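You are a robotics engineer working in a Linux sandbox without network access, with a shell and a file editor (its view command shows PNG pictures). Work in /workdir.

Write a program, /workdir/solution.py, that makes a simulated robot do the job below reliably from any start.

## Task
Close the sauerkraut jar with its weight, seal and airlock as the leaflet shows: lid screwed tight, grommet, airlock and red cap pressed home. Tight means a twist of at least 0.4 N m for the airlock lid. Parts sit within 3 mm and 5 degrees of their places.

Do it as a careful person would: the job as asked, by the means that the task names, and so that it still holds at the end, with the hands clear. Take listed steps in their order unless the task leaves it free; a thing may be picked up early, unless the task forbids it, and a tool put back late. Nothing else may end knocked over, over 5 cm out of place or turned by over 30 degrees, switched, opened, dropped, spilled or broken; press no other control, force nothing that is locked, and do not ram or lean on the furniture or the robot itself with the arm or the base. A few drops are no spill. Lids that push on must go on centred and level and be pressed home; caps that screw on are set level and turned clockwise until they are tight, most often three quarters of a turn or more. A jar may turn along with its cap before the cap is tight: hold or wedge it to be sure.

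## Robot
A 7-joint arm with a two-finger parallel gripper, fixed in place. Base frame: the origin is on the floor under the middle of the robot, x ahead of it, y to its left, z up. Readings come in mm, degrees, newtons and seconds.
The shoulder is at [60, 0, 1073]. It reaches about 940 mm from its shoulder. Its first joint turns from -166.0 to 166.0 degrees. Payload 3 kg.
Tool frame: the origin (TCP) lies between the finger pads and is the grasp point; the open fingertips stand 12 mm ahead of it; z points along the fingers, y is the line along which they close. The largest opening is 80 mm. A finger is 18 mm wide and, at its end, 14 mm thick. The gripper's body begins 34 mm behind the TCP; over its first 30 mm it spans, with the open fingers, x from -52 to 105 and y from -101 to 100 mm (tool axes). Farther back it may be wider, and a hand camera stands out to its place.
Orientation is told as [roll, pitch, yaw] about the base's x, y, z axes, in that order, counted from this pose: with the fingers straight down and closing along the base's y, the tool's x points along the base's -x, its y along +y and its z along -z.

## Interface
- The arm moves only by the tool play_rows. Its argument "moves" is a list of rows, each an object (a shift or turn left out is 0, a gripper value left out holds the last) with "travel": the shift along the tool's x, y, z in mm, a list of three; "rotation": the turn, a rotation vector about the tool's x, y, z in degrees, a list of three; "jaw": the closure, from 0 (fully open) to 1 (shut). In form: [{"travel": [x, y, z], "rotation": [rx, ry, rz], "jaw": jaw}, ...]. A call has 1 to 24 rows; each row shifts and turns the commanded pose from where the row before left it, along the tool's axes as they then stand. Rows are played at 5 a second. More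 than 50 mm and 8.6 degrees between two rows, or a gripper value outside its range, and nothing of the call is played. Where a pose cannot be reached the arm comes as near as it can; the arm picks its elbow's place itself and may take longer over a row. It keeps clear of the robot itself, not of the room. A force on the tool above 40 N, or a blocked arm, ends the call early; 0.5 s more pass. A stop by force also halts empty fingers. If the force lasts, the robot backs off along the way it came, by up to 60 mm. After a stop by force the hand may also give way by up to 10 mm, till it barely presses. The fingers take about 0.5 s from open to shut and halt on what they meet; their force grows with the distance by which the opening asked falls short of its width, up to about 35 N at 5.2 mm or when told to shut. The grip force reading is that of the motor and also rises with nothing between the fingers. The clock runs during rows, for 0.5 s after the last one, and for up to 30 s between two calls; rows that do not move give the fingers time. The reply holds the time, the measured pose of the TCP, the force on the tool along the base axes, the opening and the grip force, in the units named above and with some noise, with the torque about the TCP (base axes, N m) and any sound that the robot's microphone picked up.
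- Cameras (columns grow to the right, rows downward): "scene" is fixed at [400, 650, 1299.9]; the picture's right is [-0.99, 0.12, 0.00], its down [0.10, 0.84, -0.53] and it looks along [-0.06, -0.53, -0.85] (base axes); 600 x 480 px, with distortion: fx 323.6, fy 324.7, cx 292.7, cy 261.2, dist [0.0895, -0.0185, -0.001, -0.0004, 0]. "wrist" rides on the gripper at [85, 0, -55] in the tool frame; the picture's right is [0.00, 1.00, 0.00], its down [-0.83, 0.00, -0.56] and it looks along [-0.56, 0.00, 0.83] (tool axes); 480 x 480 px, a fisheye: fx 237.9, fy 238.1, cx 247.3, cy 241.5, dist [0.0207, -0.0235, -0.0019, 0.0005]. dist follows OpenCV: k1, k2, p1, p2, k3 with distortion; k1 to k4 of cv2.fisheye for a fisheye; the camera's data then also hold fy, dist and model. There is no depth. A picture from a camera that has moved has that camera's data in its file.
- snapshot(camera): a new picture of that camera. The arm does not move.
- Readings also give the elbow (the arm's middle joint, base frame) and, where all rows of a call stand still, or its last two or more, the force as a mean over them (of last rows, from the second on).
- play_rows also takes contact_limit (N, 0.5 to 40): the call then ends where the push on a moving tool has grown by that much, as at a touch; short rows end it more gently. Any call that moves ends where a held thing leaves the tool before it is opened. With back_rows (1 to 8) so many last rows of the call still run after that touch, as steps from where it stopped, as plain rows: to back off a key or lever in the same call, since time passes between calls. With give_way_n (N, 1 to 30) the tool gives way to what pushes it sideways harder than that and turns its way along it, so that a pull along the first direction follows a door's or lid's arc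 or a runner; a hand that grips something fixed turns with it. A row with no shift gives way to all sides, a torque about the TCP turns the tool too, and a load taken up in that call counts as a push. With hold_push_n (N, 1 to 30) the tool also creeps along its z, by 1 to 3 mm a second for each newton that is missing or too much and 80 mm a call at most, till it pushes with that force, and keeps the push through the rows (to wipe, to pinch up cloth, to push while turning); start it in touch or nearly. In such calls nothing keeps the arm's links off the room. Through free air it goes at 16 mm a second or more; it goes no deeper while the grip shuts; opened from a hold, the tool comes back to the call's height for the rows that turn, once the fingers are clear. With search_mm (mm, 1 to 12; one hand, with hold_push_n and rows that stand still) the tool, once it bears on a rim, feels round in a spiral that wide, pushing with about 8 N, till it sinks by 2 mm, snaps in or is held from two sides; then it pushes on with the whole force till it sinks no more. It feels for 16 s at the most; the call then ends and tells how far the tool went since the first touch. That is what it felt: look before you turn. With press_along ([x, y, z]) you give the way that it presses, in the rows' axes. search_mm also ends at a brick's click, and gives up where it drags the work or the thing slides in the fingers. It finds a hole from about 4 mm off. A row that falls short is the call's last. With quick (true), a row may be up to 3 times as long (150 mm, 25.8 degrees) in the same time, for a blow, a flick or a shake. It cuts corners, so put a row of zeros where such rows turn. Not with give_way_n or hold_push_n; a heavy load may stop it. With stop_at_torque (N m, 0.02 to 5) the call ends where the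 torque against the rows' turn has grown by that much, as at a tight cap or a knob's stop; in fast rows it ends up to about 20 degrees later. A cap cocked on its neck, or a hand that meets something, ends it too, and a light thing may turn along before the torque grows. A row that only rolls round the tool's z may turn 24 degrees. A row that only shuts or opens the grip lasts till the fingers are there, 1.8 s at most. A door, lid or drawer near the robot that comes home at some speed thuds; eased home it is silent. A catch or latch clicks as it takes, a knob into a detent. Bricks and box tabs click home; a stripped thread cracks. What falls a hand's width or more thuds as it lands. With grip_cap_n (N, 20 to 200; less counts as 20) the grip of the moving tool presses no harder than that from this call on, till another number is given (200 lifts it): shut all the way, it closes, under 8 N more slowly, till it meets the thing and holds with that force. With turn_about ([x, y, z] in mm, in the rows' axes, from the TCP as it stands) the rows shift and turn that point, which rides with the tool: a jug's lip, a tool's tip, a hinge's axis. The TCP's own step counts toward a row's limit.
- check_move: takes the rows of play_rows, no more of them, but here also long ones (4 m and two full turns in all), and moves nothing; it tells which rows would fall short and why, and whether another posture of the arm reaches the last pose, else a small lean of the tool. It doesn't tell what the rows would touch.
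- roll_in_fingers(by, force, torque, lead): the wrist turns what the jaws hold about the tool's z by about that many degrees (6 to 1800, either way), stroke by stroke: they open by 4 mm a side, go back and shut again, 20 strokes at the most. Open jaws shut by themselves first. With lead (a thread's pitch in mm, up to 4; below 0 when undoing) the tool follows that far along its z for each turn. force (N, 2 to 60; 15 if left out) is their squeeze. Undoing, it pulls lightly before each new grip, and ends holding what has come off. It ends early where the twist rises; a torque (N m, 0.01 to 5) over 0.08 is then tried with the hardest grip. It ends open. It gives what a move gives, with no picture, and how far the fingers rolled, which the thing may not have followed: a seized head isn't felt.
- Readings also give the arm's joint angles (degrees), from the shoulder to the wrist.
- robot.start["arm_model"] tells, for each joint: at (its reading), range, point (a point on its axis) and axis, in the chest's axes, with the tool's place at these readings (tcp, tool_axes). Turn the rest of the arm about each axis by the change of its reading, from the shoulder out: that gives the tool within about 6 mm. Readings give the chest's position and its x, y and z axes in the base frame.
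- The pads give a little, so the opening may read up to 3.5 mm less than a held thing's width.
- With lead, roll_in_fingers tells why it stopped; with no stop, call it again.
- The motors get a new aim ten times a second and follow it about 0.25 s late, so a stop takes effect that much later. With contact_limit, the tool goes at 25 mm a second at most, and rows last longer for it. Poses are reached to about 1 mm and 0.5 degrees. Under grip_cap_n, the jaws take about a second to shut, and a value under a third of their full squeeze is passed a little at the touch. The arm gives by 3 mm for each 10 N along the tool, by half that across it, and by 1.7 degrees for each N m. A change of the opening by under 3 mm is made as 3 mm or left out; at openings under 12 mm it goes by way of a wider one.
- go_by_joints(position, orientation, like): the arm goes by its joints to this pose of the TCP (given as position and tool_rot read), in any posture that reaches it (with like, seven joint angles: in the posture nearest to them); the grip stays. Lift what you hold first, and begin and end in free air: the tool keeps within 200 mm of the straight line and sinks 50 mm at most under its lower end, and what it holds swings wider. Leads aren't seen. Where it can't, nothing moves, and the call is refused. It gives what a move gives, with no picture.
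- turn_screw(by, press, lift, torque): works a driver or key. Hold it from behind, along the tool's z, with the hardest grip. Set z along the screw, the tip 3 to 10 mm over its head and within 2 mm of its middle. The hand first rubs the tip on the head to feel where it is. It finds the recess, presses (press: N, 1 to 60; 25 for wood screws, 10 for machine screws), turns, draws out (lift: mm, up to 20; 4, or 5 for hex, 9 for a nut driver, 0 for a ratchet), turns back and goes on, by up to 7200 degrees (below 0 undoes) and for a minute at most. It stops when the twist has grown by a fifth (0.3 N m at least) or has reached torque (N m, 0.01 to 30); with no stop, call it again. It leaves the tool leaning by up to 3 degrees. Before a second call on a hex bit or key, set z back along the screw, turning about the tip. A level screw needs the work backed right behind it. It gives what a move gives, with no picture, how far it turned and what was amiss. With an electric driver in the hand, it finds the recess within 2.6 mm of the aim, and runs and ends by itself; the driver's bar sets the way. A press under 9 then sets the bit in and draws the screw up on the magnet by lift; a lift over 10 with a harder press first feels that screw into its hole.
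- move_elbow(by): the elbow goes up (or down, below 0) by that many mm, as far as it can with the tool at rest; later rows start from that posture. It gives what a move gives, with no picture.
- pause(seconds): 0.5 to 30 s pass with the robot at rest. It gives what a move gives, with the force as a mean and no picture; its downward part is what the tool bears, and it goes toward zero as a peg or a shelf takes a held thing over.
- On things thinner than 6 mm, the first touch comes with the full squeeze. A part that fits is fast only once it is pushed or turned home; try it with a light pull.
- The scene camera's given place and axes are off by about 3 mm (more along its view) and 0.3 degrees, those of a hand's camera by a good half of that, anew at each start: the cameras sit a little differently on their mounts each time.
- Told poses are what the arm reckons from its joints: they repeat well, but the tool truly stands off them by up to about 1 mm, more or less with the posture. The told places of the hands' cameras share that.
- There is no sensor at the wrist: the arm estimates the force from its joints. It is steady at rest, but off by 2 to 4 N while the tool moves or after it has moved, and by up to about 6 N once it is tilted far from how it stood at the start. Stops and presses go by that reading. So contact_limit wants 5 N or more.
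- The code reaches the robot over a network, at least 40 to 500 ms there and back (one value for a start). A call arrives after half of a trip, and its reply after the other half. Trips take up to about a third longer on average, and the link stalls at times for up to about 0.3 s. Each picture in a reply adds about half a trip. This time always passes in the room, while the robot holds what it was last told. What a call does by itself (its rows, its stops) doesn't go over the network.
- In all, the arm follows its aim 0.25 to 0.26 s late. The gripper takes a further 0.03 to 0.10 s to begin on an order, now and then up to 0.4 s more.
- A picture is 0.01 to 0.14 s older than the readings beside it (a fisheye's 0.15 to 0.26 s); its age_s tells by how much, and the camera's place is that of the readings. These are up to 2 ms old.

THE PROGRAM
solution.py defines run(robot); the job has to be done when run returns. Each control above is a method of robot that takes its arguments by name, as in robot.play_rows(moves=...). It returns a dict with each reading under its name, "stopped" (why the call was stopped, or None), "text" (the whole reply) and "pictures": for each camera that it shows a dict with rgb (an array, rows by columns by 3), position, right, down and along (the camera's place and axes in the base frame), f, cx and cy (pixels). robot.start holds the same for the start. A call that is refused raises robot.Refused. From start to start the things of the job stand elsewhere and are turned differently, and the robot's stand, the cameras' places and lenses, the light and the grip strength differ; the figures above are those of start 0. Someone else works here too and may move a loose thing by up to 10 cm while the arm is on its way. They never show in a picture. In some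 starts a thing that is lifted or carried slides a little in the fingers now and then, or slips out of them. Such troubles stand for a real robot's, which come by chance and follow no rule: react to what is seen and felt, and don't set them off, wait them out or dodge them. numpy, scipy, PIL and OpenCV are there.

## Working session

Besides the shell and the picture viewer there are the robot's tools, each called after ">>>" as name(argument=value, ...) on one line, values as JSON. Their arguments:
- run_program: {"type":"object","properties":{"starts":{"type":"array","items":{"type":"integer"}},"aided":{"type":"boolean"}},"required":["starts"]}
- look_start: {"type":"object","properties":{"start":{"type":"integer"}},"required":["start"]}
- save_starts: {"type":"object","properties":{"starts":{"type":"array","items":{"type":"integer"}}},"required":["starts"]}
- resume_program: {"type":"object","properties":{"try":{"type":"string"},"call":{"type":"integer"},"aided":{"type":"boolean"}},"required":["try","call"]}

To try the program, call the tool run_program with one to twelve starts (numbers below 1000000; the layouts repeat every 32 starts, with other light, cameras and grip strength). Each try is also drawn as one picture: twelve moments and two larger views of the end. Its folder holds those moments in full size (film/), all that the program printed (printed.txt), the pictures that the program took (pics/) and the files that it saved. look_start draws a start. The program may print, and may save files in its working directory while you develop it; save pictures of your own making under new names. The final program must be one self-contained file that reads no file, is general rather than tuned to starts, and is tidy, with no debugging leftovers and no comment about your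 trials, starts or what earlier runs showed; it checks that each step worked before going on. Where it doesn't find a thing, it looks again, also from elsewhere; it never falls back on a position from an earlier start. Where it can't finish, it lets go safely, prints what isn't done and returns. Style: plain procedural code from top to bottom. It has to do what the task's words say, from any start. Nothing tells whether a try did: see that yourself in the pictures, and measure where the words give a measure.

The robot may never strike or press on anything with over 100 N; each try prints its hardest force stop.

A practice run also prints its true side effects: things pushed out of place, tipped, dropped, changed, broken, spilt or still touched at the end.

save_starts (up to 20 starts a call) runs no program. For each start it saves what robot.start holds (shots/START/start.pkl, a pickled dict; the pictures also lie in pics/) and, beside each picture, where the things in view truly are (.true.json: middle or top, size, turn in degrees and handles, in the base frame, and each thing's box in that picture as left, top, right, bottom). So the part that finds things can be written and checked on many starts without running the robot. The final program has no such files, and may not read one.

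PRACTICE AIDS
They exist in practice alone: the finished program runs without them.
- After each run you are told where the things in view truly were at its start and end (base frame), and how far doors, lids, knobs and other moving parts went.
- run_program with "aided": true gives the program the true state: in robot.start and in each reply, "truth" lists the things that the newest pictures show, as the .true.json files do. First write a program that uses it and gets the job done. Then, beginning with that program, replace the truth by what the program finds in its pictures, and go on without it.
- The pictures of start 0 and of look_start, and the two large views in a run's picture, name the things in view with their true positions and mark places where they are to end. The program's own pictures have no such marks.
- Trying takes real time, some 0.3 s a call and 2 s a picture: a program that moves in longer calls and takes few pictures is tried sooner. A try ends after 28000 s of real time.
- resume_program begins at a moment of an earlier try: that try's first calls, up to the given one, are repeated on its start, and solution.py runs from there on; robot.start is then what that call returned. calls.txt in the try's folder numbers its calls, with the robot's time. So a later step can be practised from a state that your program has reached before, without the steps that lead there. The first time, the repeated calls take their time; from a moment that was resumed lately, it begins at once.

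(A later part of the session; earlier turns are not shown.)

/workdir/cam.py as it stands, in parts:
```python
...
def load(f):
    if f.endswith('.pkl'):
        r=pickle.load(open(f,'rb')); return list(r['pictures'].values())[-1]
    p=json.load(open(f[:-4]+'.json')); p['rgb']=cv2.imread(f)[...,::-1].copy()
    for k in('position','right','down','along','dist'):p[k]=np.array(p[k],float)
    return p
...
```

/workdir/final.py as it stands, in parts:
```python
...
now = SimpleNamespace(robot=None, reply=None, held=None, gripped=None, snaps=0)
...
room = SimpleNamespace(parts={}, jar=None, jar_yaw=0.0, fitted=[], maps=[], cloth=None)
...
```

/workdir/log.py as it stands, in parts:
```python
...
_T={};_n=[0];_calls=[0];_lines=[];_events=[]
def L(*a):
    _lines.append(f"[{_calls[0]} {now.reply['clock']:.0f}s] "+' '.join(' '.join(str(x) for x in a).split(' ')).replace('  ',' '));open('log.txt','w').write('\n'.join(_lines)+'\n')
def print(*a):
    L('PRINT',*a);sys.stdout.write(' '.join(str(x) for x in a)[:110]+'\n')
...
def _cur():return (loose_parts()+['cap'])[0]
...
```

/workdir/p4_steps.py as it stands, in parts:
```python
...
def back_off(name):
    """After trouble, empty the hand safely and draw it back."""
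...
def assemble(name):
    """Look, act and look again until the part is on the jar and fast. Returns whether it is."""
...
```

```bash
cd /workdir && cat p2_plan.py
```

```text
# ---------------------------------------------------------------- the arm's model

def learn_arm(start):
    """Keep the joint axes, and cover the arm's links with balls that include a safety margin."""
    model, chest = start["arm_model"], np.array(start["chest position"])
    arm.at = np.array(model["at"])
    arm.low, arm.high = np.array(model["range"]).T
    arm.points, arm.axes = np.array(model["point"]) + chest, unit(np.array(model["axis"]))
    arm.tcp, arm.tool = np.array(model["tcp"]) + chest, np.array(model["tool_axes"]).T
    elbow, wrist, flange = arm.points[[3, 4, 6]]
    forearm, hinge, spindle = arm.axes[4:]
    out = unit(np.cross(spindle, np.cross(flange - wrist, spindle)))
    balls = [(3, elbow + 50 * side * arm.axes[3], 60) for side in (-1, 1)]
    balls += [(4, wrist - back * forearm + side * hinge, radius) for back, side, radius in (
        (310, 0, 60), (250, 0, 58), (200, 20, 54), (160, 55, 42), (115, 80, 36), (60, 85, 42),
        (0, 80, 52), (0, 40, 52))]
    balls += [(5, wrist + far * out + down * spindle, 49) for far, down in (
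        (0, 0), (45, 0), (88, -30), (88, 15), (88, 55))]
    arm.balls = [(link, centre, radius + 10) for link, centre, radius in balls]


def hand_balls(opening):
    """Rows of x, y, z, radius in the tool frame, margins included; the fingers come first."""
    balls = [(x, side * (opening / 2 + out), z, radius) for side in (-1, 1) for x, out, z, radius in (
        (-6, 3.5, 9, 3.5), (6, 3.5, 9, 3.5), (-6, 10.5, 9, 3.5), (6, 10.5, 9, 3.5),
        (-3, 7, 1, 7.5), (3, 7, 1, 7.5), (0, 8, -10, 10.5), (0, 14, -24, 14))]
    balls += [(0, y, -54, 25) for y in range(-81, 82, 27)]
    balls += [(0, y, -76, 36) for y in range(-70, 71, 35)]
    balls += [(-40, y, z, 17) for y in (-14, 14) for z in (-54, -80)]
    balls += [(93, 0, -65, 29), (55, 0, -88, 17), (0, 0, -120, 52), (0, -62, -122, 36), (0, 70, -112, 30)]
    return np.array(balls, float)


def forward(joints):
    """Tool poses, and each link's motion since the start, for rows of joint angles."""
    axes, shift, links = np.tile(np.eye(3), (len(joints), 1, 1)), np.zeros((len(joints), 3)), []
    for j in range(7):
        step = turn(arm.axes[j], joints[:, j, None] - arm.at[j])
        shift = shift + np.einsum("nij,nj->ni", axes, arm.points[j] - step @ arm.points[j])
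        axes = axes @ step
        links.append((axes, shift))
    return axes @ arm.tcp + shift, axes @ arm.tool, links


def inverse(places, axes, joints, rounds):
    """The nearest joint angles that give these poses, and the errors that remain."""
    for _ in range(rounds):
        at, facing, links = forward(joints)
        error = np.hstack([places - at, 200 * Rotation.from_matrix(axes @ facing.swapaxes(1, 2)).as_rotvec()])
        jacobian = np.zeros((len(joints), 6, 7))
        for j, (link_axes, shift) in enumerate(links):
            line = link_axes @ arm.axes[j]
            jacobian[:, :3, j] = np.cross(line, at - link_axes @ arm.points[j] - shift)
            jacobian[:, 3:, j] = 200 * line
        pull = np.linalg.solve(jacobian @ jacobian.swapaxes(1, 2) + 100 * np.eye(6), error[..., None])
        change = np.degrees(jacobian.swapaxes(1, 2) @ pull)[..., 0]
        change /= np.maximum(1, abs(change).max(axis=1, keepdims=True) / 25)
        joints = np.clip(joints + change, arm.low + 3, arm.high - 3)
    return joints, np.linalg.norm(error, axis=1)


# ---------------------------------------------------------------- keeping clear

def solid(foot, axes, outer, low, high, inner=0, half=(0, 0)):
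    """A tube, or with half sizes a box with round corners, along the third of its axes."""
    return foot, axes, outer, low, high, inner, np.array(half)


def solids_of(name, part):
    return [solid(part.foot, least_turn(UP, part.axis), *tube) for tube in SHAPES[name]]


def stack_top():
    return max([RIM] + [SEATS[name] + length(name) for name in room.fitted])


def obstacles(without=None, loose=True):
    """The parts, the jar and its holder."""
    parts = {**(room.parts if loose else {}), **{name: seat(name) for name in room.fitted}}
    solids = [piece for name, part in parts.items() if name != without for piece in solids_of(name, part)]
    if room.jar is not None:
        axes = turn(UP, room.jar_yaw)
        solids += [solid(room.jar, axes, 0, 0, 8, half=(71, 84)), solid(room.jar, axes, 0, 0, 41, half=(62, 62)),
                   solid(room.jar, axes, 26, 0, 135, half=(19, 19)), solid(room.jar, axes, 54, 135, 150, 38),
                   solid(room.jar, axes, 43, 150, RIM, 38)]
    return solids


def gaps(points, solids, floor=TABLE):
    """Distances from points to the table, to these solids and to all that is on the map."""
    gap = points[..., 2] - floor
    for foot, axes, outer, low, high, inner, half in solids:
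        local = (points - foot) @ axes
        radius = np.hypot(*np.moveaxis(np.maximum(abs(local[..., :2]) - half, 0), -1, 0))
        aside = np.maximum(radius - outer, inner - radius)
        beyond = np.maximum(low - local[..., 2], local[..., 2] - high)
        gap = np.minimum(gap, np.hypot(np.maximum(aside, 0), np.maximum(beyond, 0)))
    for distances, height, lean in room.maps:
        level = np.minimum(points[..., 2:] - TABLE, height)
        aside = distances[cell_of(points - level * lean)] / np.sqrt(1 + lean @ lean)
        gap = np.minimum(gap, np.hypot(aside, points[..., 2] - TABLE - level[..., 0]))
    return gap


def hand_gap(places, axes, balls, solids):
    """The least room that the hand has at each pose. The fingers need less of it than the rest."""
    points = places[:, None] + balls[:, :3] @ axes.swapaxes(1, 2)
    points[:, :16] += UP
    gap = gaps(points, solids) - balls[:, 3]
    gap[:, :16] *= np.where(gap[:, :16] > 0, 6, 1)
    return gap.min(axis=1)


def descents(places, axes, balls, solids, hover, slanting):
    """For each pose, where to hover before it, and the least room that the hand has on its way down."""
    rises, rooms = [0 * places + hover * UP] + [-hover * axes[:, :, 2]] * slanting, []
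    for rise in rises:
        path = [share * rise for share in np.linspace(0, 1, 10)] + [rise + up * UP for up in range(8, 240, 8)]
        rooms.append(np.min([hand_gap(places + shift, axes, balls, solids) for shift in path], axis=0))
    slanted = rooms[-1] > rooms[0] + 2
    return places + np.where(slanted[:, None], rises[-1], rises[0]), np.where(slanted, rooms[-1], rooms[0])


def wrist_gap(places, axes, solids):
    """A quick estimate of the room, or else the reach, that the wrist has to spare at each pose."""
    along, flange = axes[:, :, 2], places - 207 * axes[:, :, 2]
    wrist = flange + 88 * unit(np.cross(along, np.cross(arm.points[0] - flange, along)))
    return np.minimum(gaps(wrist, solids) - 59, 717 - np.linalg.norm(wrist - arm.points[0], axis=1))


def arm_gap(joints, balls, solids):
    places, axes, links = forward(joints)
    points = np.stack([links[link][0] @ centre + links[link][1] for link, centre, _ in arm.balls], axis=1)
    gap = gaps(points, solids) - [radius for _, _, radius in arm.balls]
    return np.minimum(gap.min(axis=1), hand_gap(places, axes, balls, solids))


def follow(joints, places, axes, balls, solids, steps):
    """Try straight moves on the model: the joints at their ends, and the least room on the way."""
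    first, facing, _ = forward(joints)
    spin = Rotation.from_matrix(axes @ facing.swapaxes(1, 2)).as_rotvec()
    least = np.where(np.linalg.norm(spin, axis=1) > np.radians(165), -100, np.inf)
    for share in np.arange(1, steps + 1) / steps:
        before = joints
        joints, error = inverse(first + share * (places - first),
                                Rotation.from_rotvec(share * spin).as_matrix() @ facing, joints, 4)
        failed = (error > 2) | (abs(joints - before).max(axis=1) > 35) | (joints[:, 3] < 28)
        least = np.minimum(least, np.where(failed, -100, arm_gap(joints, balls, solids)))
    return joints, least


def overhead(places, axes):
    """Places at travelling height over these, drawn in toward the shoulder as far as the reach needs."""
    high = np.column_stack([places[:, :2], np.maximum(places[:, 2], TRAVEL)])
    wrist = high - 207 * axes[:, :, 2] - arm.points[0]
    flat = np.linalg.norm(wrist[:, :2], axis=1)
    most = np.sqrt(np.maximum(765 ** 2 - wrist[:, 2] ** 2, 1))
    high[:, :2] -= unit(wrist[:, :2]) * np.maximum(flat - most, 0)[:, None]
    return high


def tightness(gap):
    return 40 * np.exp(-np.maximum(gap, 0) / 8)


def best_few(costs, gap, count):
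    order = np.argsort(costs + tightness(gap))
    return order[gap[order] > 0][:count]


def plan(poses, balls, solids, hover, slanting=False, most=70):
    """Routes from overhead down to poses given as (place, axes, cost), the best route first.

    Each pose is tried from the present posture, and from postures with the elbow swung aside.
    """
    if not poses:
        return []
    places, axes, costs = columns(poses)
    rough = costs + 3 * np.maximum(15 - wrist_gap(places, axes, solids), 0)
    hovers, room_left = places.copy(), hand_gap(places, axes, balls, solids)
    order = best_few(rough, room_left, 4 * most)
    if len(order):
        hovers[order], room_left[order] = descents(places[order], axes[order], balls, solids, hover, slanting)
        order = order[best_few(rough[order], room_left[order], most)]
    if not len(order):
        return []
    present = np.array(now.reply["joint angles"])
    high = overhead(hovers[order], axes[order])
    direct, direct_gap = follow(np.tile(present, (len(order), 1)), high, axes[order], balls, solids, 14)
    swings = np.repeat([0, -35, 35, -70, 70], len(order))
    index = np.tile(order, 5)
    bearing = azimuth((places[index] - arm.points[0]).T)
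    roll = (bearing - azimuth(axes[index, :, 1].T) + 90 + 225) % 360 - 225
    seeds = np.column_stack([bearing - 0.6 * swings, 0 * swings + 35, swings, 0 * swings + 90,
                             -0.6 * swings, 0 * swings + 55, roll])
    swung, error = inverse(np.tile(high, (5, 1)), axes[index], seeds, 25)
    swung_gap = np.where(error < 2, np.inf, -100)
    for share in np.linspace(0.1, 1, 8):
        between = present + share * (swung - present)
        sagging = forward(between)[0][:, 2] < min(TRAVEL, tool_pose()[0][2]) - 15
        swung_gap = np.minimum(swung_gap, np.where(sagging, -100, arm_gap(between, balls, solids)))
    index = np.concatenate([order, index])
    top, least = np.vstack([direct, swung]), np.concatenate([direct_gap, swung_gap])
    by_joints = np.arange(len(top)) >= len(order)
    joints, gap = follow(top, hovers[index], axes[index], balls, solids, 10)
    joints, last_gap = follow(joints, places[index], axes[index], balls, solids, 3)
    least = np.min([least, gap, last_gap, room_left[index]], axis=0)
    slack = np.minimum(joints - arm.low, arm.high - joints).min(axis=1)
    total = (costs[index] + tightness(least) + 20 * np.exp(-slack / 10) + 4 * by_joints
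             + 15 * np.exp(-(joints[:, 3] - 28) / 12) + 0.01 * abs(top - present).sum(axis=1)
             + 0.2 * np.maximum(abs(top[:, 2]) - 30, 0))
    return [SimpleNamespace(choice=index[k], place=places[index[k]], axes=axes[index[k]], cost=total[k],
                            posture=top[k] if by_joints[k] else None, hover=hovers[index[k]], gap=least[k], joints=joints[k])
            for k in np.argsort(total) if least[k] > 0]


def travel(goal, axes=None, **options):
    """Move through what should be free air. Returns whether the arm got there."""
    stopped = move(goal, axes, **options)
    if stopped:
        raise Trouble(stopped)
    return np.linalg.norm(tool_pose()[0] - goal) < 5


def go_overhead():
    place, axes = tool_pose()
    if place[2] < TABLE + stack_top() + 40:
        travel(place + 40 * UP, step=15)
    if place[2] < TRAVEL - 5:
        travel(overhead(tool_pose()[0][None], axes[None])[0])


def swing_to(place, axes, posture):
    angles = Rotation.from_matrix(axes @ TOOL_DOWN).as_euler("xyz", degrees=True)
    try:
        act("go_by_joints", position=place.tolist(), orientation=angles.tolist(), like=posture.tolist())
    except now.robot.Refused:
        return False
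    if now.reply["stopped"]:
        raise Trouble(now.reply["stopped"])
    return True


def take_route(routes):
    """Travel to the hovering place of the first of these routes that the arm manages."""
    for route in routes[:1] + [route for route in routes[1:] if route.posture is not None][:8]:
        high = overhead(route.hover[None], route.axes[None])[0]
        arrived = travel(high, route.axes) if route.posture is None else swing_to(high, route.axes, route.posture)
        if arrived and travel(route.hover, route.axes, step=40 if route.gap > 12 else 12):
            return route
        go_overhead()
    raise Trouble("there is no clear way")


def go_to(poses, opening, hover=1.0, without=None):
    go_overhead()
    return take_route(plan(poses, hand_balls(opening), obstacles(without), hover))
```

```bash
cd /workdir && cat p3_vision.py
```

```text
# ---------------------------------------------------------------- pictures

# How each thing looks, as (tone, value where the likeness is 0, value where it is 1).
BLUE = [("tint", 0.06, 0.22), ("red", 0.1, -0.2)]
COLOURS = {
    "cloth": [("red", 0.07, 0.11), ("red", 0.6, 0.5), ("tint", -0.08, -0.05), ("tint", 0.1, 0.07), ("shade", -1, -0.8)],
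    "kraut": [("tint", -0.03, -0.12), ("red", 0.3, 0.2), ("red", -0.3, -0.2)],
    "wood": [("tint", -0.15, -0.25), ("red", 0.15, 0.25), ("red", 0.65, 0.55)],
    "jar": [("red", 0.3, -0.1)],
    "weight": [("red", -0.03, -0.18), ("tint", 0.06, 0.02), ("tint", -0.25, -0.15)],
    "seal": [("red", 0.35, 0.55), ("tint", -0.1, -0.35)],
    "lid": BLUE,
    "grommet": [("shade", -0.5, -1.3), ("red", -0.35, -0.2), ("red", 0.7, 0.5)],
    "body": [("tint", 0.01, 0.06), ("tint", 0.2, 0.14), ("red", 0.2, 0.05)],
    "float": BLUE,
    "float's top": BLUE,
    "cap": [("red", 0.45, 0.85), ("tint", -0.2, 0)],
}
OUTLINES = {**SHAPES, "lid": SHAPES["lid"][1:], "float's top": [(11, 49, 50, 0)], "jar": [(41, RIM - 1, RIM, 0)]}


def blur(image, width):
    return cv2.GaussianBlur(image.astype(np.float32), (0, 0), width)


def snapshot():
    act("pause", seconds=0.5)
    picture = now.robot.snapshot(camera="wrist")["pictures"]["wrist"]
    red, green, blue = np.moveaxis(np.log(blur(picture["rgb"], 0.7) + 6), -1, 0)
    view = SimpleNamespace(picture=picture, tool=tool_pose(), opening=now.reply["opening"], stack_top=stack_top(),
                           red=red - green, blue=blue - green, light=red, likeness={})
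    aim(view)
    return view


def aim(view):
    """Set a view's place and axes from the tool's pose and the camera's mount."""
    told = np.array([view.picture[key] for key in ("right", "down", "along")]).T
    view.eye = view.tool[0] + view.tool[1] @ camera.mount + told @ camera.error[:3]
    view.axes = told @ Rotation.from_rotvec(camera.error[3:], degrees=True).as_matrix()


def pixels(view, points):
    picture = view.picture
    x, y, z = np.moveaxis(((points - view.eye) @ view.axes).astype(np.float32), -1, 0)
    aside = np.hypot(x, y) + 1e-6
    angle = np.minimum(np.arctan2(aside, z), 1.5)
    scale = angle * np.polyval([*picture["dist"][::-1], 1], angle ** 2) / aside
    return np.dstack([picture["cx"] + picture["f"] * scale * x, picture["cy"] + picture["fy"] * scale * y])


def sample(view, image, points):
    """An image's values where these rows of points show in the fisheye picture."""
    return cv2.remap(image, pixels(view, points).astype(np.float32), None, cv2.INTER_LINEAR)


def in_sight(view, points):
    """Whether points are in the picture and hidden neither by the hand nor by the jar."""
    place, axes = view.tool
    eye, ray = (view.eye - place) @ axes, unit(points - view.eye)
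    right, down, along = np.moveaxis(ray @ view.axes, -1, 0)
    x, y, z = np.moveaxis(ray @ axes, -1, 0)
    seen = (along > 0.5) & (abs(right) < 0.82) & (abs(down) < 0.82) & (z > -0.41 * x)
    for face in (-10, 0, 10):
        far = (face - eye[0]) / np.minimum(x, -1e-3)
        ahead, out = eye[2] + far * z, abs(eye[1] + far * y) - view.opening / 2
        seen &= (ahead > 14) | (out < -2) | (out > 25 - 0.55 * ahead)
    if room.jar is not None:
        seen &= (points[..., 2] > TABLE + 100) | ~behind_jar(view.eye, points, view.stack_top)
    return seen


def behind_jar(eye, points, top):
    return hits(eye - room.jar, points - room.jar, [(54, 45, 150, 0), (48, 150, RIM + 8, 0), (26, RIM, top + 3, 0)])


def balance(views):
    """Find the colour of the cloth's cream squares, against which all tones are measured."""
    window, samples = np.ones((21, 21), np.uint8), []
    for view in views:
        low, high = cv2.erode(view.red, window), cv2.dilate(view.red, window)
        chequered = cv2.erode(np.uint8((high - low > 0.2) & (high - low < 0.65) & (view.light > 4)), window)
        cream = (chequered > 0) & (view.red < low + 0.2 * (high - low))
        samples.append(np.column_stack([view.red[cream], view.blue[cream], view.light[cream]]))
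    camera.cream = np.median(np.vstack(samples), axis=0)


def likeness(view, name):
    """How much each pixel looks like this thing. Tint and shade are the same on all squares of the cloth."""
    if name not in view.likeness:
        red = view.red - camera.cream[0]
        tint, shade = view.blue - camera.cream[1] + 0.1 * red, view.light + 0.42 * red
        cloth = (abs(red - 0.3) < 0.15) & (abs(tint) < 0.05) & (view.light > 4)
        shade = shade - (np.median(shade[cloth]) if cloth.sum() > 2000 else camera.cream[2])
        tones = {"red": red, "tint": tint, "shade": shade}
        ramps = [np.clip((tones[tone] - none) / (full - none), 0, 1) for tone, none, full in COLOURS[name]]
        view.likeness[name] = np.prod(ramps, axis=0).astype(np.float32)
    return view.likeness[name]


def calibrate(views):
    """Find the error of the camera's mount that makes the cloth's pattern agree between these views."""
    points = map_points(0)[::2, ::2]
    points = points[np.linalg.norm(points - room.jar, axis=-1) < 450][None]
    patterns, valid = [], []
    for view in views:
        red = np.clip(view.red - camera.cream[0], 0, 0.4)
        detail = blur(red, 1.2) - blur(red, 12)
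        patterns.append(detail / np.sqrt(blur(detail ** 2, 12) + 1e-4))
        cloth = cv2.erode(cv2.dilate(likeness(view, "cloth"), np.ones((21, 21))), np.ones((31, 31)))
        steep = unit(points - view.eye)[..., 2] < -0.55
        valid.append(steep & in_sight(view, points) & (sample(view, cloth, points) > 0.5))
    valid, spread = np.array(valid), np.array([1.5, 1.5, 2, 0.15, 0.15, 0.15])

    def misfit(scaled):
        camera.error = scaled * spread
        for view in views:
            aim(view)
        values = np.array([sample(view, pattern, points) for view, pattern in zip(views, patterns)])
        return (values - (values * valid).sum(axis=0) / np.maximum(valid.sum(axis=0), 1))[valid]

    scaled = np.zeros(6)
    for _ in range(8):
        slopes = np.array([(misfit(scaled + step) - misfit(scaled - step)) / 0.6 for step in 0.3 * np.eye(6)])
        errors = misfit(scaled)
        weighted = slopes / (0.8 + 20 * errors ** 2)
        scaled -= np.linalg.solve(weighted @ slopes.T + np.eye(6), weighted @ errors + scaled)
    misfit(scaled)


# ---------------------------------------------------------------- fitting outlines

def hits(eye, points, tubes):
    """Whether the lines from the eye through points meet any of these upright tubes."""
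    ray = points - eye
    slope = ray[..., :2] / np.where(abs(ray[..., 2:]) < 1e-6, 1e-6, ray[..., 2:])
    closest = eye[2] - slope @ eye[:2] / ((slope ** 2).sum(axis=-1) + 1e-12)
    hit = np.zeros(points.shape[:-1], bool)
    for outer, low, high, inner in tubes:
        near, bottom, top = (np.linalg.norm(eye[:2] + slope * (height - eye[2]), axis=-1)
                             for height in (np.clip(closest, low, high)[..., None], low, high))
        hit |= (near < outer) & (np.maximum(bottom, top) >= inner)
    return hit


def outline(name, part, eye):
    """Points on a part's outline as seen from the eye, and the outward directions there."""
    axes, tubes = least_turn(UP, part.axis), OUTLINES[name]
    eye = (eye - part.foot) @ axes
    points, tangents = [], []
    for outer, low, high, inner in tubes:
        for radius in {outer, inner} - {0}:
            around = np.linspace(0, 2 * np.pi, int(24 + radius), endpoint=False)
            ring = np.column_stack([np.cos(around), np.sin(around), 0 * around])
            points += [radius * ring + low * UP, radius * ring + high * UP]
            tangents += [ring[:, [1, 0, 2]] * [-1, 1, 0]] * 2
        heights = np.arange(low + 1, high, 3.0)[:, None] * UP
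        for side in (-1, 1):
            around = np.arctan2(eye[1], eye[0]) + side * np.arccos(outer / max(outer, np.hypot(*eye[:2])))
            points.append(heights + [outer * np.cos(around), outer * np.sin(around), 0])
            tangents.append(0 * heights + UP)
    points = np.vstack(points)
    outward = unit(np.cross(points - eye, np.vstack(tangents)))
    points, outward = np.vstack([points, points]), np.vstack([outward, -outward])
    keep = hits(eye, points - 0.3 * outward, tubes) & ~hits(eye, points + 0.3 * outward, tubes)
    return part.foot + points[keep] @ axes.T, outward[keep] @ axes.T


def edges(name, part, view, reach):
    """Where the picture has the part's edge, measured outward from its expected outline, and how plainly."""
    points, outward = outline(name, part, view.eye)
    pixel = np.linalg.norm(points.mean(axis=0) - view.eye) / view.picture["f"]
    offsets = np.linspace(-1, 1, 29) * (reach + 3.5 * pixel)
    lines = points[:, None] + offsets[:, None] * outward[:, None]
    profile = sample(view, likeness(view, name), lines)
    fall = cv2.GaussianBlur(np.float32(-np.gradient(profile, axis=1)), (0, 0), pixel / np.diff(offsets)[0], sigmaY=0.01)
    best = np.argmax(fall * np.exp(-0.5 * (offsets / offsets[-1]) ** 2), axis=1)
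    fall = np.maximum(fall, 0) * (abs(offsets - offsets[best, None]) < 2.5 * pixel + np.diff(offsets)[0])
    strength = fall.sum(axis=1)
    found = fall @ offsets / (strength + 1e-6)
    seen = in_sight(view, points) & in_sight(view, points + (found[:, None] + 2 * pixel) * outward)
    return SimpleNamespace(points=points[seen], outward=outward[seen], found=found[seen], strength=strength[seen],
                           inside=profile[seen, 0], pixel=pixel + 0 * found[seen], share=seen / len(seen))


def fit(name, guess, views, slack, reach=8.0, frame=np.eye(3)):
    """Fit a part's outline to the views; slack is how far it may shift (mm) and tip (degrees) in the frame's axes.

    The result's score is the share of the visible outline that agrees with the pictures,
    and its fill the share that has the part's colour on its inner side.
    """
    pivot = (OUTLINES[name][0][1] + OUTLINES[name][-1][2]) / 2
    spread = np.array([*slack[:3], *np.radians(slack[3:]), 0.3])
    part, change = guess, np.zeros(7)
    for span in reach * np.array([1, 0.7, 0.4, 0.2, 0.1, 0]):
        found = [edges(name, part, view, span) for view in views]
        points, outward, offset, strength, inside, pixel, share = (
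            np.concatenate([getattr(edge, key) for edge in found])
            for key in ("points", "outward", "found", "strength", "inside", "pixel", "share"))
        lever = np.cross(points - part.foot - pivot * part.axis, outward)
        slopes = np.column_stack([outward @ frame, lever @ frame, np.ones(len(points))]) * spread
        step = np.zeros(7)
        for _ in range(4):
            weight = strength ** 2 / (pixel ** 2 + ((offset - slopes @ step) / (0.7 + span / 3)) ** 2) / 2
            step = np.linalg.solve(slopes.T * weight @ slopes + np.eye(7), slopes.T * weight @ offset - change * ([1] * 6 + [0]))
        change[:6] += step[:6]
        axis = Rotation.from_rotvec(frame @ (change * spread)[3:6]).apply(guess.axis)
        part = pose(guess.foot + frame @ (change * spread)[:3] + pivot * (guess.axis - axis), axis)
    blurred = 0.5 * pixel + (0.9 if name in ("weight", "body") else 0.3)
    agree = np.minimum(strength / 0.7, 1) * np.exp(-0.5 * ((offset - slopes @ step) / blurred) ** 2)
    part.fill = np.minimum(2 * inside, 1).sum() / max(len(inside), 1)
    part.score = agree.sum() / max(len(agree), 15) * min(1, share.sum() / 0.3)
    return part


# ---------------------------------------------------------------- finding things

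def map_points(height):
    along = (np.arange(MAP_SIZE, dtype=np.float32) + 0.5) * MAP_CELL
    x, y = np.meshgrid(along + MAP_CORNER[0], along + MAP_CORNER[1])
    return np.dstack([x, y, 0 * x + TABLE + height])


def cell_of(points):
    column, row = np.moveaxis(np.clip((points[..., :2] - MAP_CORNER) / MAP_CELL, 0, MAP_SIZE - 1).astype(int), -1, 0)
    return row, column


def disc(radius):
    return cv2.getStructuringElement(cv2.MORPH_ELLIPSE, (2 * round(radius / MAP_CELL) + 1,) * 2)


def largest(mask):
    _, labels, stats, _ = cv2.connectedComponentsWithStats(np.uint8(mask))
    return labels == 1 + np.argmax(np.append(stats[1:, cv2.CC_STAT_AREA], 0))


def bare_cloth(views):
    """The cells of the map in which any of the views shows the cloth."""
    points, bare = map_points(0), np.zeros((MAP_SIZE, MAP_SIZE), bool)
    for view in views:
        steep = unit(points - view.eye)[..., 2] < -0.45
        cloth = steep & in_sight(view, points) & (sample(view, likeness(view, "cloth"), points) > 0.5)
        cloth = cv2.morphologyEx(np.uint8(cloth), cv2.MORPH_OPEN, np.ones((3, 3)))
        bare |= largest(cv2.morphologyEx(cloth, cv2.MORPH_CLOSE, disc(12)))
    return bare


def from_above(views, names, height):
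    """Maps of the likeness to each of these things, averaged over the views that show the cell."""
    points = map_points(height)
    totals, weights = np.zeros((len(names), MAP_SIZE, MAP_SIZE)), 0.02
    for view in views:
        weight = in_sight(view, points) * (400 / np.linalg.norm(points - view.eye, axis=-1)) ** 3
        where = pixels(view, points).astype(np.float32)
        totals += [weight * cv2.remap(likeness(view, name), where, None, cv2.INTER_LINEAR) for name in names]
        weights = weights + weight
    return totals / weights


def peaks(heat, radius, count):
    """The places on the table where a map has its strongest patches of about this radius."""
    heat = blur(heat, 0.7 * radius / MAP_CELL) - blur(heat, 2 * radius / MAP_CELL)
    tops = (heat == cv2.dilate(heat, disc(radius))) & (heat > 0.02)
    return map_points(0)[tops][np.argsort(-heat[tops])[:count]]


def hull(mask):
    corners = cv2.convexHull(cv2.findNonZero(np.uint8(mask)))
    return cv2.fillConvexPoly(np.zeros(mask.shape, np.uint8), corners, 1)


def find_jar(views):
    """The jar is a tall yellowish column in the largest hole of the cloth, or None."""
    bare = bare_cloth(views)
    if bare.sum() < 5000:
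        return None
    column = from_above(views, ["kraut"], 20)[0] * from_above(views, ["kraut"], SEATS["weight"])[0]
    spots = peaks(column * ~bare * cv2.erode(hull(bare), disc(80)), 45, 1)
    return spots[0] if len(spots) else None


def distance_map(mask):
    return MAP_CELL * (cv2.distanceTransform(np.uint8(~mask), cv2.DIST_L2, 5) - 0.8).clip(0, 100)


def back_direction(mask):
    """The way across a long patch of the map that leads away from the jar."""
    if not mask.any():
        return 0 * UP
    centre, (along, across), angle = cv2.minAreaRect(cv2.findNonZero(np.uint8(largest(mask))))
    way = heading(angle + 90 * (along > across))
    return way * np.sign(way[:2] @ (MAP_CORNER + MAP_CELL * np.array(centre) - room.jar[:2]))


def map_room(views):
    """Map what else stands on the cloth: the tall leaflet, which leans back, and the low wooden block."""
    bare = bare_cloth(views)
    inside = cv2.erode(hull(bare), disc(40)) > 0
    around = map_points(0) - room.jar
    timber, plate = from_above(views, ["wood"], 24)[0], from_above(views, ["kraut"], 8)[0]
    near = np.linalg.norm(around, axis=-1) < 130
    cover = [(plate[near] - 0.5)[(abs(around[near] @ turn(UP, yaw)) < (70, 83, 1)).all(axis=1)].sum()
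             for yaw in range(180)]
    room.jar_yaw = float(np.argmax(cover))
    holder = (abs(around @ turn(UP, room.jar_yaw)) < (80, 93, 1)).all(axis=-1)
    wide = cv2.morphologyEx(np.uint8(~bare & ~holder), cv2.MORPH_OPEN, disc(60))
    tall = cv2.morphologyEx(cv2.dilate(wide, disc(26)) * ~bare * inside, cv2.MORPH_OPEN, disc(12)) > 0
    low = cv2.morphologyEx(np.uint8((timber > 0.6) & ~holder & inside), cv2.MORPH_OPEN, np.ones((4, 4))) > 0
    room.cloth = inside & ~tall & (abs(around @ turn(UP, room.jar_yaw)) > 60).any(axis=-1)
    room.maps = [(distance_map(tall), 270, 0.45 * back_direction(tall)), (distance_map(low), 26, 0 * UP)]


def resting_poses(name, spot):
    """The ways in which a part can rest with its bulk over a spot."""
    axes = [turn(UP, yaw) @ turn([0, 1, 0], tilt) @ UP for tilt in TILTS[name]
            for yaw in (range(0, 180 if name in CUPS else 360, 45) if tilt % 180 else [0])]
    bulk = np.mean(max(OUTLINES[name])[1:3])
    poses = [pose(spot - bulk * axis, axis) for axis in axes]
    for part in poses:
        part.foot[2] += spot[2] - lowest(name, part)
    return poses


def lowest(name, part, way=UP):
    along, aside = way @ part.axis, np.linalg.norm(np.cross(way, part.axis), axis=-1)
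    rims = [height * along - radius * aside for radius, *ends, _ in SHAPES[name] for height in ends]
    return way @ part.foot + np.min(rims, axis=0)


def ledges(spot):
    """The heights on which a part near this spot may rest: the cloth, the holder's plate, the block."""
    plate = (abs((spot - room.jar) @ turn(UP, room.jar_yaw)) < (83, 96, 1)).all()
    return [0] + [8] * int(plate) + [24] * int(room.maps[1][0][cell_of(spot)] < 8)


def identify(name, spot, views):
    """The pose near a spot that explains the views best; a plain upright one is preferred."""
    views = [view for view in views if in_sight(view, spot + 15 * UP)]
    views = sorted(views, key=lambda view: np.linalg.norm(view.eye - spot))[:4]
    if not views:
        return None
    guesses = [guess for height in ledges(spot) for guess in resting_poses(name, spot + height * UP)]
    fits = [fit(name, guess, views, (8, 8, 1, 0, 0, 25), 10) for guess in guesses]
    fits = sorted(fits, key=lambda part: -part.score * part.fill)[:3]
    fits = [fit(name, part, views, (4, 4, 0.3, 0, 0, 10), 5) for part in fits]
    for part in fits:
        part.score = part.score * part.fill + 0.03 * (part.axis[2] > 0.99)
    best = max(fits, key=lambda part: part.score)
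    loose = fit(name, best, views, (4, 4, 4, 8, 8, 8), 4)
    loose.score *= loose.fill
    return loose if loose.score > best.score + 0.1 else best


def open_end_as_foot(name, part, views):
    """Tell a cup's ends apart: its hollow lies partly in shade, while its closed end is evenly lit."""
    centre, half, hollow = middle(name, part), length(name) / 2, 0
    ring = SHAPES[name][0][0] * heading(np.arange(0, 360, 15)[:, None]) @ least_turn(UP, part.axis).T
    for view in views:
        facing = unit(view.eye - centre) @ part.axis
        face = centre + np.sign(facing) * half * part.axis + np.linspace(0.15, 0.85, 8)[:, None, None] * ring
        brightness = np.log(sample(view, blur(view.picture["rgb"].max(axis=-1), 0.5), face) + 6)
        brightness = brightness[sample(view, likeness(view, name), face) > 0.5]
        if len(brightness) > 50:
            hollow += facing * (np.ptp(np.percentile(brightness, [10, 90])) - 0.31)
    return pose(centre + half * part.axis, -part.axis) if hollow > 0 else part


def find_parts(names, views, region=True):
    """The poses of those of the named parts that the views show in a region of the map."""
    found = {}
    for name, heat in zip(names, from_above(views, names, 16)):
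        radius = max(tube[0] for tube in OUTLINES[name])
        for spot in peaks(heat * (room.cloth & region), radius, 4):
            part = identify(name, spot, views)
            if part is not None and (name not in found or part.score > found[name].score):
                found[name] = part
            if name in found and found[name].score > 0.7:
                break
    return found
```

```bash
cd /workdir && head -c 1500 ex_state.py; echo; ls runs | tail -30; ls runs/039_start171 | head -80
```

```text
camera.mount=np.array([86.0, -0.19999999999998863, -56.09999999999991]);camera.cream=np.array([0.13950443267822266, -0.15836048126220703, 5.361378192901611]);camera.error=np.array([2.201487727581656, 0.24667850604460312, -1.0637840632397824, 0.08498024385611895, -0.08139585149816314, -0.08606771329438416]);room.jar=np.array([594.7418596050833, 300.007843998539, 740.0])

037_start161
037_start164
037_start169
037_start171
037_start172
037_start178
037_start180
037_start183
038_start163
038_start185
038_start186
038_start187
038_start188
038_start189
038_start190
038_start191
038_start192
038_start194
038_start198
038_start206
039_start161
039_start164
039_start169
039_start171
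039_start172
039_start173
039_start178
039_start180
039_start181
039_start183
calls.txt
film
film.png
log.txt
pics
printed.txt
s045.pkl
s058.pkl
s068.pkl
s093.pkl
s107.pkl
s117.pkl
s137.pkl
s145.pkl
s148.pkl
s175.pkl
s183.pkl
s218.pkl
s226.pkl
s249.pkl
s263.pkl
s273.pkl
s296.pkl
s301.pkl
s307.pkl
s313.pkl
s339.pkl
s353.pkl
s369.pkl
s383.pkl
s393.pkl
s416.pkl
s438.pkl
s452.pkl
s460.pkl
s481.pkl
s503.pkl
s517.pkl
s533.pkl
s547.pkl
s557.pkl
s581.pkl
s595.pkl
s608.pkl
s628.pkl
s639.pkl
s662.pkl
solution.py
v001.pkl
v002.pkl
v003.pkl
v004.pkl
v005.pkl
v006.pkl
v007.pkl
v008.pkl
v009.pkl
v010.pkl
v011.pkl
v012.pkl
v013.pkl
v014.pkl
v015.pkl
v016.pkl
v017.pkl
v018.pkl
v019.pkl
v020.pkl
v021.pkl
v022.pkl
v023.pkl
v024.pkl
v025.pkl
v026.pkl
v027.pkl
v028.pkl
v029.pkl
v030.pkl
v031.pkl
v032.pkl
```

```bash
cd /workdir && grep -nE ">>|PRINT|thud" runs/039_start171/log.txt | cut -c1-170 | head -40; echo; grep -nE ">>|PRINT|thud" runs/039_start180/log.txt | cut -c1-170 | sed -n 10,60p
```

```text
20:[45 58s] >> assemble weight
25:[58 95s] >> pick weight
29:[68 108s] >> put_on weight
34:[79 127s] >> let_go weight foot [ -0.4  0.1 128.1] err [-0.5 -0.2 2.1] tilt 0.2/0 true [ 0  0 884]
39:[93 147s] >> assemble seal
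44:[107 176s] >> pick seal
48:[117 192s] PRINT Trouble with the seal: there is no clear way
49:[117 192s] >> back_off seal
50:[117 192s] >> put_down seal
53:[120 205s] >> let_go seal foot [-228.4 188.4  4. ] err [-0.5 1.  3.5] tilt 0.2/1 true [-228 187 747]
58:[137 235s] >> pick seal
61:[145 248s] >> put_on seal
63:[148 253s]  . [ 454.  456.1 1100.7] F [ 2.2 -0.3 0.9] Tz 0.07 0.0 [-116 -37 746] 180 HEARD thud STOP row 3: the held thing left the tool; the commanded pose is 
64:[148 253s] PRINT Trouble with the seal: stopped in row 3: the held thing left the tool; the commanded pose is now the measured one
65:[148 253s] >> back_off seal
75:[175 305s] >> pick seal
78:[183 320s] >> put_down seal
80:[188 337s] >> let_go seal foot [-227.5 178.  43.3] err [-1.6 1.2 1.9] tilt 93.9/94 true [-226 183 781]
82:[194 349s]  . [ 367.  484.1 1100.5] F [ 1.1 -0.7 1.1] Tz -0.14 79.6 [-258 329 746] 0 HEARD thud 
89:[218 389s] >> pick seal
92:[226 402s] >> put_on seal
97:[236 416s] >> let_go seal foot [ 0.4 -0. 174.9] err [-0.6 -0.4 0.4] tilt 0.1/0 true [ 1  0 921]
103:[249 435s] >> assemble lid
108:[263 462s] >> pick lid
112:[273 476s] >> put_on lid
117:[283 490s] >> let_go lid foot [ 0.4 -0.3 171.7] err [-0.5 -0.4 -0.8] tilt 0.3/0 true [ 0  0 931]
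123:[296 508s] >> screw_lid
125:[301 516s] >> turn_lid
130:[307 530s] >> turn_lid
135:[313 548s] >> turn_lid
156:[339 578s] >> assemble grommet
161:[353 604s] >> pick grommet
165:[367 623s]  . [ 747.4  97.8 1099.8] F [ 1.9 -0.3 -1.3] Tz -0.15 26.5 [ 153 -203 793] 0 HEARD thud, thud 
168:[369 627s] PRINT Trouble with the grommet: forced drop
169:[369 627s] >> back_off grommet
174:[383 650s] >> pick grommet
178:[393 664s] >> put_on grommet
183:[403 677s] >> let_go grommet foot [ 0.5  0.1 191.4] err [ 0.2 0. -1.1] tilt 0.1/0 true [ 0  0 942]
189:[416 695s] >> press_home grommet
201:[438 728s] >> assemble body

53:[125 221s] >> assemble seal
58:[139 248s] >> pick seal
62:[149 264s] PRINT Trouble with the seal: there is no clear way
63:[149 264s] >> back_off seal
64:[149 264s] >> put_down seal
66:[152 281s] >> let_go seal foot [ -67.7 -465.2  0.6] err [-0.7 -0.7 0.1] tilt 0.2/1 true [ -67 -465 747]
71:[169 312s] >> pick seal
73:[174 320s] PRINT Trouble with the seal: the seal has moved
74:[174 320s] >> back_off seal
82:[202 372s] >> pick seal
85:[210 385s] >> put_on seal
90:[220 401s] >> let_go seal foot [ -0.1  0.2 171.6] err [-0.1 0.6 0.1] tilt 0.3/1 true [ 0 -1 918]
96:[233 419s] >> assemble lid
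101:[247 447s] >> pick lid
105:[257 463s] >> put_on lid
110:[267 479s] >> let_go lid foot [ 0.6  0.1 171.8] err [-0.3 -0.5 -0.7] tilt 0.3/0 true [ 0  0 931]
116:[280 498s] >> screw_lid
118:[285 504s] >> turn_lid
123:[291 521s] >> turn_lid
128:[297 535s] >> turn_lid
152:[326 570s] >> assemble grommet
157:[340 597s] >> pick grommet
161:[354 618s]  . [ 715.6  87.2 1099.9] F [-0.4 0.3 -0.7] Tz 0.06 26.6 [121 -62 796] 0 HEARD thud, thud 
164:[356 622s] PRINT Trouble with the grommet: forced drop
165:[356 622s] >> back_off grommet
172:[370 646s] >> pick grommet
175:[377 660s] PRINT Trouble with the grommet: the fingers met something on their way to the grommet
176:[377 660s] >> back_off grommet
183:[392 686s] >> pick grommet
186:[400 705s] PRINT Trouble with the grommet: the fingers met something on their way to the grommet
187:[400 705s] >> back_off grommet
192:[415 732s] >> pick grommet
196:[425 749s] >> put_down grommet
198:[430 764s] >> let_go grommet foot [ -2.1 -331.9  2.2] err [-2.  0.4 -0.1] tilt 23.6/41 true [ -2 -336 751]
205:[447 794s] >> pick grommet
209:[457 812s] >> put_down grommet
211:[462 827s] >> let_go grommet foot [ -9.2 -332.3  2.1] err [-0.1 -0.3 -0.4] tilt 25.5/26 true [ -7 -336 751]
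218:[479 858s] >> pick grommet
222:[489 875s] >> put_down grommet
224:[494 891s] >> let_go grommet foot [ -6.7 -338.   2.4] err [ 0.4 0.2 -0. ] tilt 26.2/26 true [ -5 -335 751]
231:[511 922s] >> pick grommet
235:[521 941s] >> put_down grommet
237:[526 955s] >> let_go grommet foot [ -5.2 -340.1  2.5] err [-0.2 0.1 -0.2] tilt 29.0/29 true [ -5 -336 751]
244:[543 986s] >> pick grommet
248:[553 1003s] >> put_down grommet
250:[559 1021s] >> let_go grommet foot [ -7. -339.7  2.2] err [ 0.1 0.6 -0.3] tilt 26.6/27 true [ -5 -337 751]
257:[576 1052s] >> pick grommet
261:[586 1068s] >> put_down grommet
263:[591 1083s] >> let_go grommet foot [ -6.7 -338.1  2.6] err [-0.6 0.2 -0.1] tilt 29.8/30 true [ -6 -334 751]
270:[608 1115s] >> pick grommet
274:[618 1134s] >> put_down grommet
```

```bash
cd /workdir && cat > mkres.py <<'E'
import pickle,zlib,base64,sys
items=[]
for a in sys.argv[1:]:
    run,c=a.split(':');items.append(pickle.load(open(f'runs/{run}/s{int(c):03}.pkl','rb')))
blob=base64.b85encode(zlib.compress(pickle.dumps(items),9)).decode()
open('ex6.py','w').write(f'''
import zlib,base64
_items=pickle.loads(zlib.decompress(base64.b85decode({blob!r})))
def _resumed(robot):
    st,maps,cloth,T,armv,j=min(_items,key=lambda it:abs(np.array(it[5])-robot.start['joint angles']).sum())
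    vars(camera).update(st['camera']);vars(room).update(st['room']);vars(now).update(st['now']);vars(arm).update(armv)
    room.maps,room.cloth=maps,cloth;_T.update(T);now.robot,now.reply=robot,robot.start
    name=_cur();L('RESUMED',name,abs(np.array(j)-robot.start['joint angles']).sum())
    back_off(name);print(name,assemble(name))
_run=_resumed
''')
print(len(blob))
E
for r in 037_start161 037_start172 037_start180 037_start183 037_start169 039_start173; do echo $r; grep -E "back_off|DROPPED" runs/$r/log.txt | cut -c1-60 | tr '\n' ';' | cut -c1-700; echo; done
```

```text
037_start161

037_start172

037_start180

037_start183

037_start169

039_start173
[117 203s] >> back_off seal;[303 502s] DROPPED grommet;[303 502s] >> back_off grommet;[490 848s] DROPPED body;[490 848s] >> back_off body;[599 1029s] DROPPED float;[599 1029s] >> back_off float;[672 1145s] >> back_off cap;
```

```bash
cd /workdir && cat ex4.py; for r in 037_start161 037_start180 ; do echo $r; ls runs/$r | grep -E "^s[0-9]" | tr '\n' ' '; echo; grep -E ">>|DROP|PRINT" runs/$r/log.txt | cut -c1-130 | head -30; done; grep -E ">>|PRINT|DROP" runs/039_start173/log.txt | cut -c1-150 | sed -n 20,50p
```

```text
def run(robot):
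    robot=_R(robot);_tr(robot.start)
    now.robot, now.reply = robot, robot.start
    learn_arm(robot.start)
    place, axes = tool_pose()
    camera.mount = (robot.start["pictures"]["wrist"]["position"] - place) @ axes
    survey()
    rng=np.random.default_rng(int(abs(room.jar[1]+room.parts['cap'].foot[0])))
    for name in ['float','cap','seal','lid','grommet','float','cap','lid','seal','weight']:
        try:
            if _T[name]['tilt']>20:continue
            part=locate(name);go_overhead()
            routes,opening=ways_to_grip(name,part)
            pick(name,part,routes,opening);go_overhead()
            p,a=tool_pose();goal=p+(room.jar-p)*[1,1,0]*rng.uniform(0,.6)
            lean=rng.choice([0,0,1])*rng.uniform(50,100)
            go_to([(goal,tool_axes(jar_bearing()+y,lean),abs(y)) for y in(0,30,-30)],40,1,name)
            p=tool_pose()[0]
            set_jaws(GRIPS[name][1]+4);now.held=None;act('pause',seconds=3)
            go_to([(goal,tool_axes(jar_bearing()+y),abs(y)) for y in(0,30,-30)],40,1,name);snapshot()
            c=np.array(_T[name]['centre']);room.parts.pop(name,None)
            look_at(c);t=_T[name]
            L('DROP',name,f'lean {lean:.0f} v{_n[0]} flew {np.linalg.norm((t["centre"]-p)[:2]):.0f}',t['centre'],t['tilt'],t['yaw'])
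            room.parts[name]=pose([*t['centre'][:2],740])
        except (Trouble,robot.Refused) as e:
            L('TROUBLE',name,e);now.held=None;set_jaws(80);go_overhead()
037_start161
s058.pkl s104.pkl s150.pkl s194.pkl s240.pkl s286.pkl s332.pkl s356.pkl 
[58 92s] >> pick float
[89 136s] DROP float lean 0 v18 flew 1 [669.0, 270.0, 765.0] 0 -17.0
[104 165s] >> pick cap
[135 210s] DROP cap lean 0 v25 flew 146 [687.0, 245.0, 747.0] 180 100.0
[150 238s] >> pick seal
[179 283s] DROP seal lean 0 v31 flew 34 [603.0, 191.0, 746.0] 0 -179.0
[194 312s] >> pick lid
[225 356s] DROP lid lean 0 v38 flew 106 [813.0, -173.0, 758.0] 180 10.0
[240 385s] >> pick grommet
[271 430s] DROP grommet lean 0 v45 flew 96 [849.0, 72.0, 751.0] 90 165.0
[286 459s] >> pick float
[317 503s] DROP float lean 0 v52 flew 2 [675.0, 202.0, 765.0] 0 11.0
[332 530s] >> pick seal
[356 570s] >> pick weight
[387 616s] DROP weight lean 0 v62 flew 5 [729.0, 106.0, 763.0] 9 128.0
037_start180
s058.pkl s084.pkl s130.pkl s174.pkl s220.pkl s266.pkl s312.pkl s359.pkl s394.pkl s438.pkl 
[58 99s] >> pick float
[84 144s] >> pick cap
[115 195s] DROP cap lean 0 v22 flew 46 [657.0, 261.0, 746.0] 0 37.0
[130 224s] >> pick seal
[159 270s] DROP seal lean 0 v28 flew 130 [570.0, 393.0, 746.0] 0 68.0
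[174 298s] >> pick lid
[205 343s] DROP lid lean 0 v35 flew 3 [593.0, -24.0, 758.0] 0 131.0
[220 368s] >> pick grommet
[251 420s] DROP grommet lean 85 v42 flew 131 [608.0, 93.0, 789.0] 180 -17.0
[266 449s] >> pick float
[297 494s] DROP float lean 0 v49 flew 1 [493.0, 364.0, 765.0] 0 76.0
[312 522s] >> pick cap
[344 576s] DROP cap lean 0 v56 flew 117 [708.0, 345.0, 747.0] 180 -113.0
[359 605s] >> pick lid
[394 668s] >> pick seal
[423 720s] DROP seal lean 0 v67 flew 53 [570.0, 393.0, 746.0] 0 68.0
[438 749s] >> pick weight
[242 408s] >> turn_lid
[248 423s] >> turn_lid
[273 454s] >> assemble grommet
[287 479s] >> pick grommet
[303 502s] DROPPED grommet
[303 502s] PRINT Trouble with the grommet: forced drop
[303 502s] >> back_off grommet
[330 550s] >> pick grommet
[341 572s] >> put_down grommet
[346 587s] >> let_go grommet foot [-140.5 367.8  11.1] err [0.1 0.5 0. ] tilt 84.6/81 true [-132 372 752]
[363 618s] >> pick grommet
[373 634s] >> put_down grommet
[379 654s] >> let_go grommet foot [-134.8 374.2  1.3] err [ 3.2 -5.5 -0.7] tilt 19.6/36 true [-136 377 751]
[396 686s] >> pick grommet
[406 704s] >> put_down grommet
[411 719s] >> let_go grommet foot [-138.2 375.1  1.4] err [ 0.6 0.1 -1. ] tilt 24.8/24 true [-135 373 751]
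[428 750s] >> pick grommet
[438 763s] >> put_on grommet
[449 782s] >> let_go grommet foot [ -0.8  1.1 191.1] err [-0.4 1. -0.4] tilt 0.4/0 true [ 0  0 941]
[462 801s] >> assemble body
[476 826s] >> pick body
[490 848s] DROPPED body
[490 848s] PRINT Trouble with the body: forced drop
[490 848s] >> back_off body
[517 896s] >> pick body
[525 911s] >> put_on body
[535 929s] >> let_go body foot [ -0.5 -0.6 193.7] err [0. 0.5 0.7] tilt 0.2/1 true [ 0 -1 975]
[548 949s] >> press_home body
[569 980s] >> assemble float
[583 1004s] >> pick float
[599 1029s] DROPPED float
```

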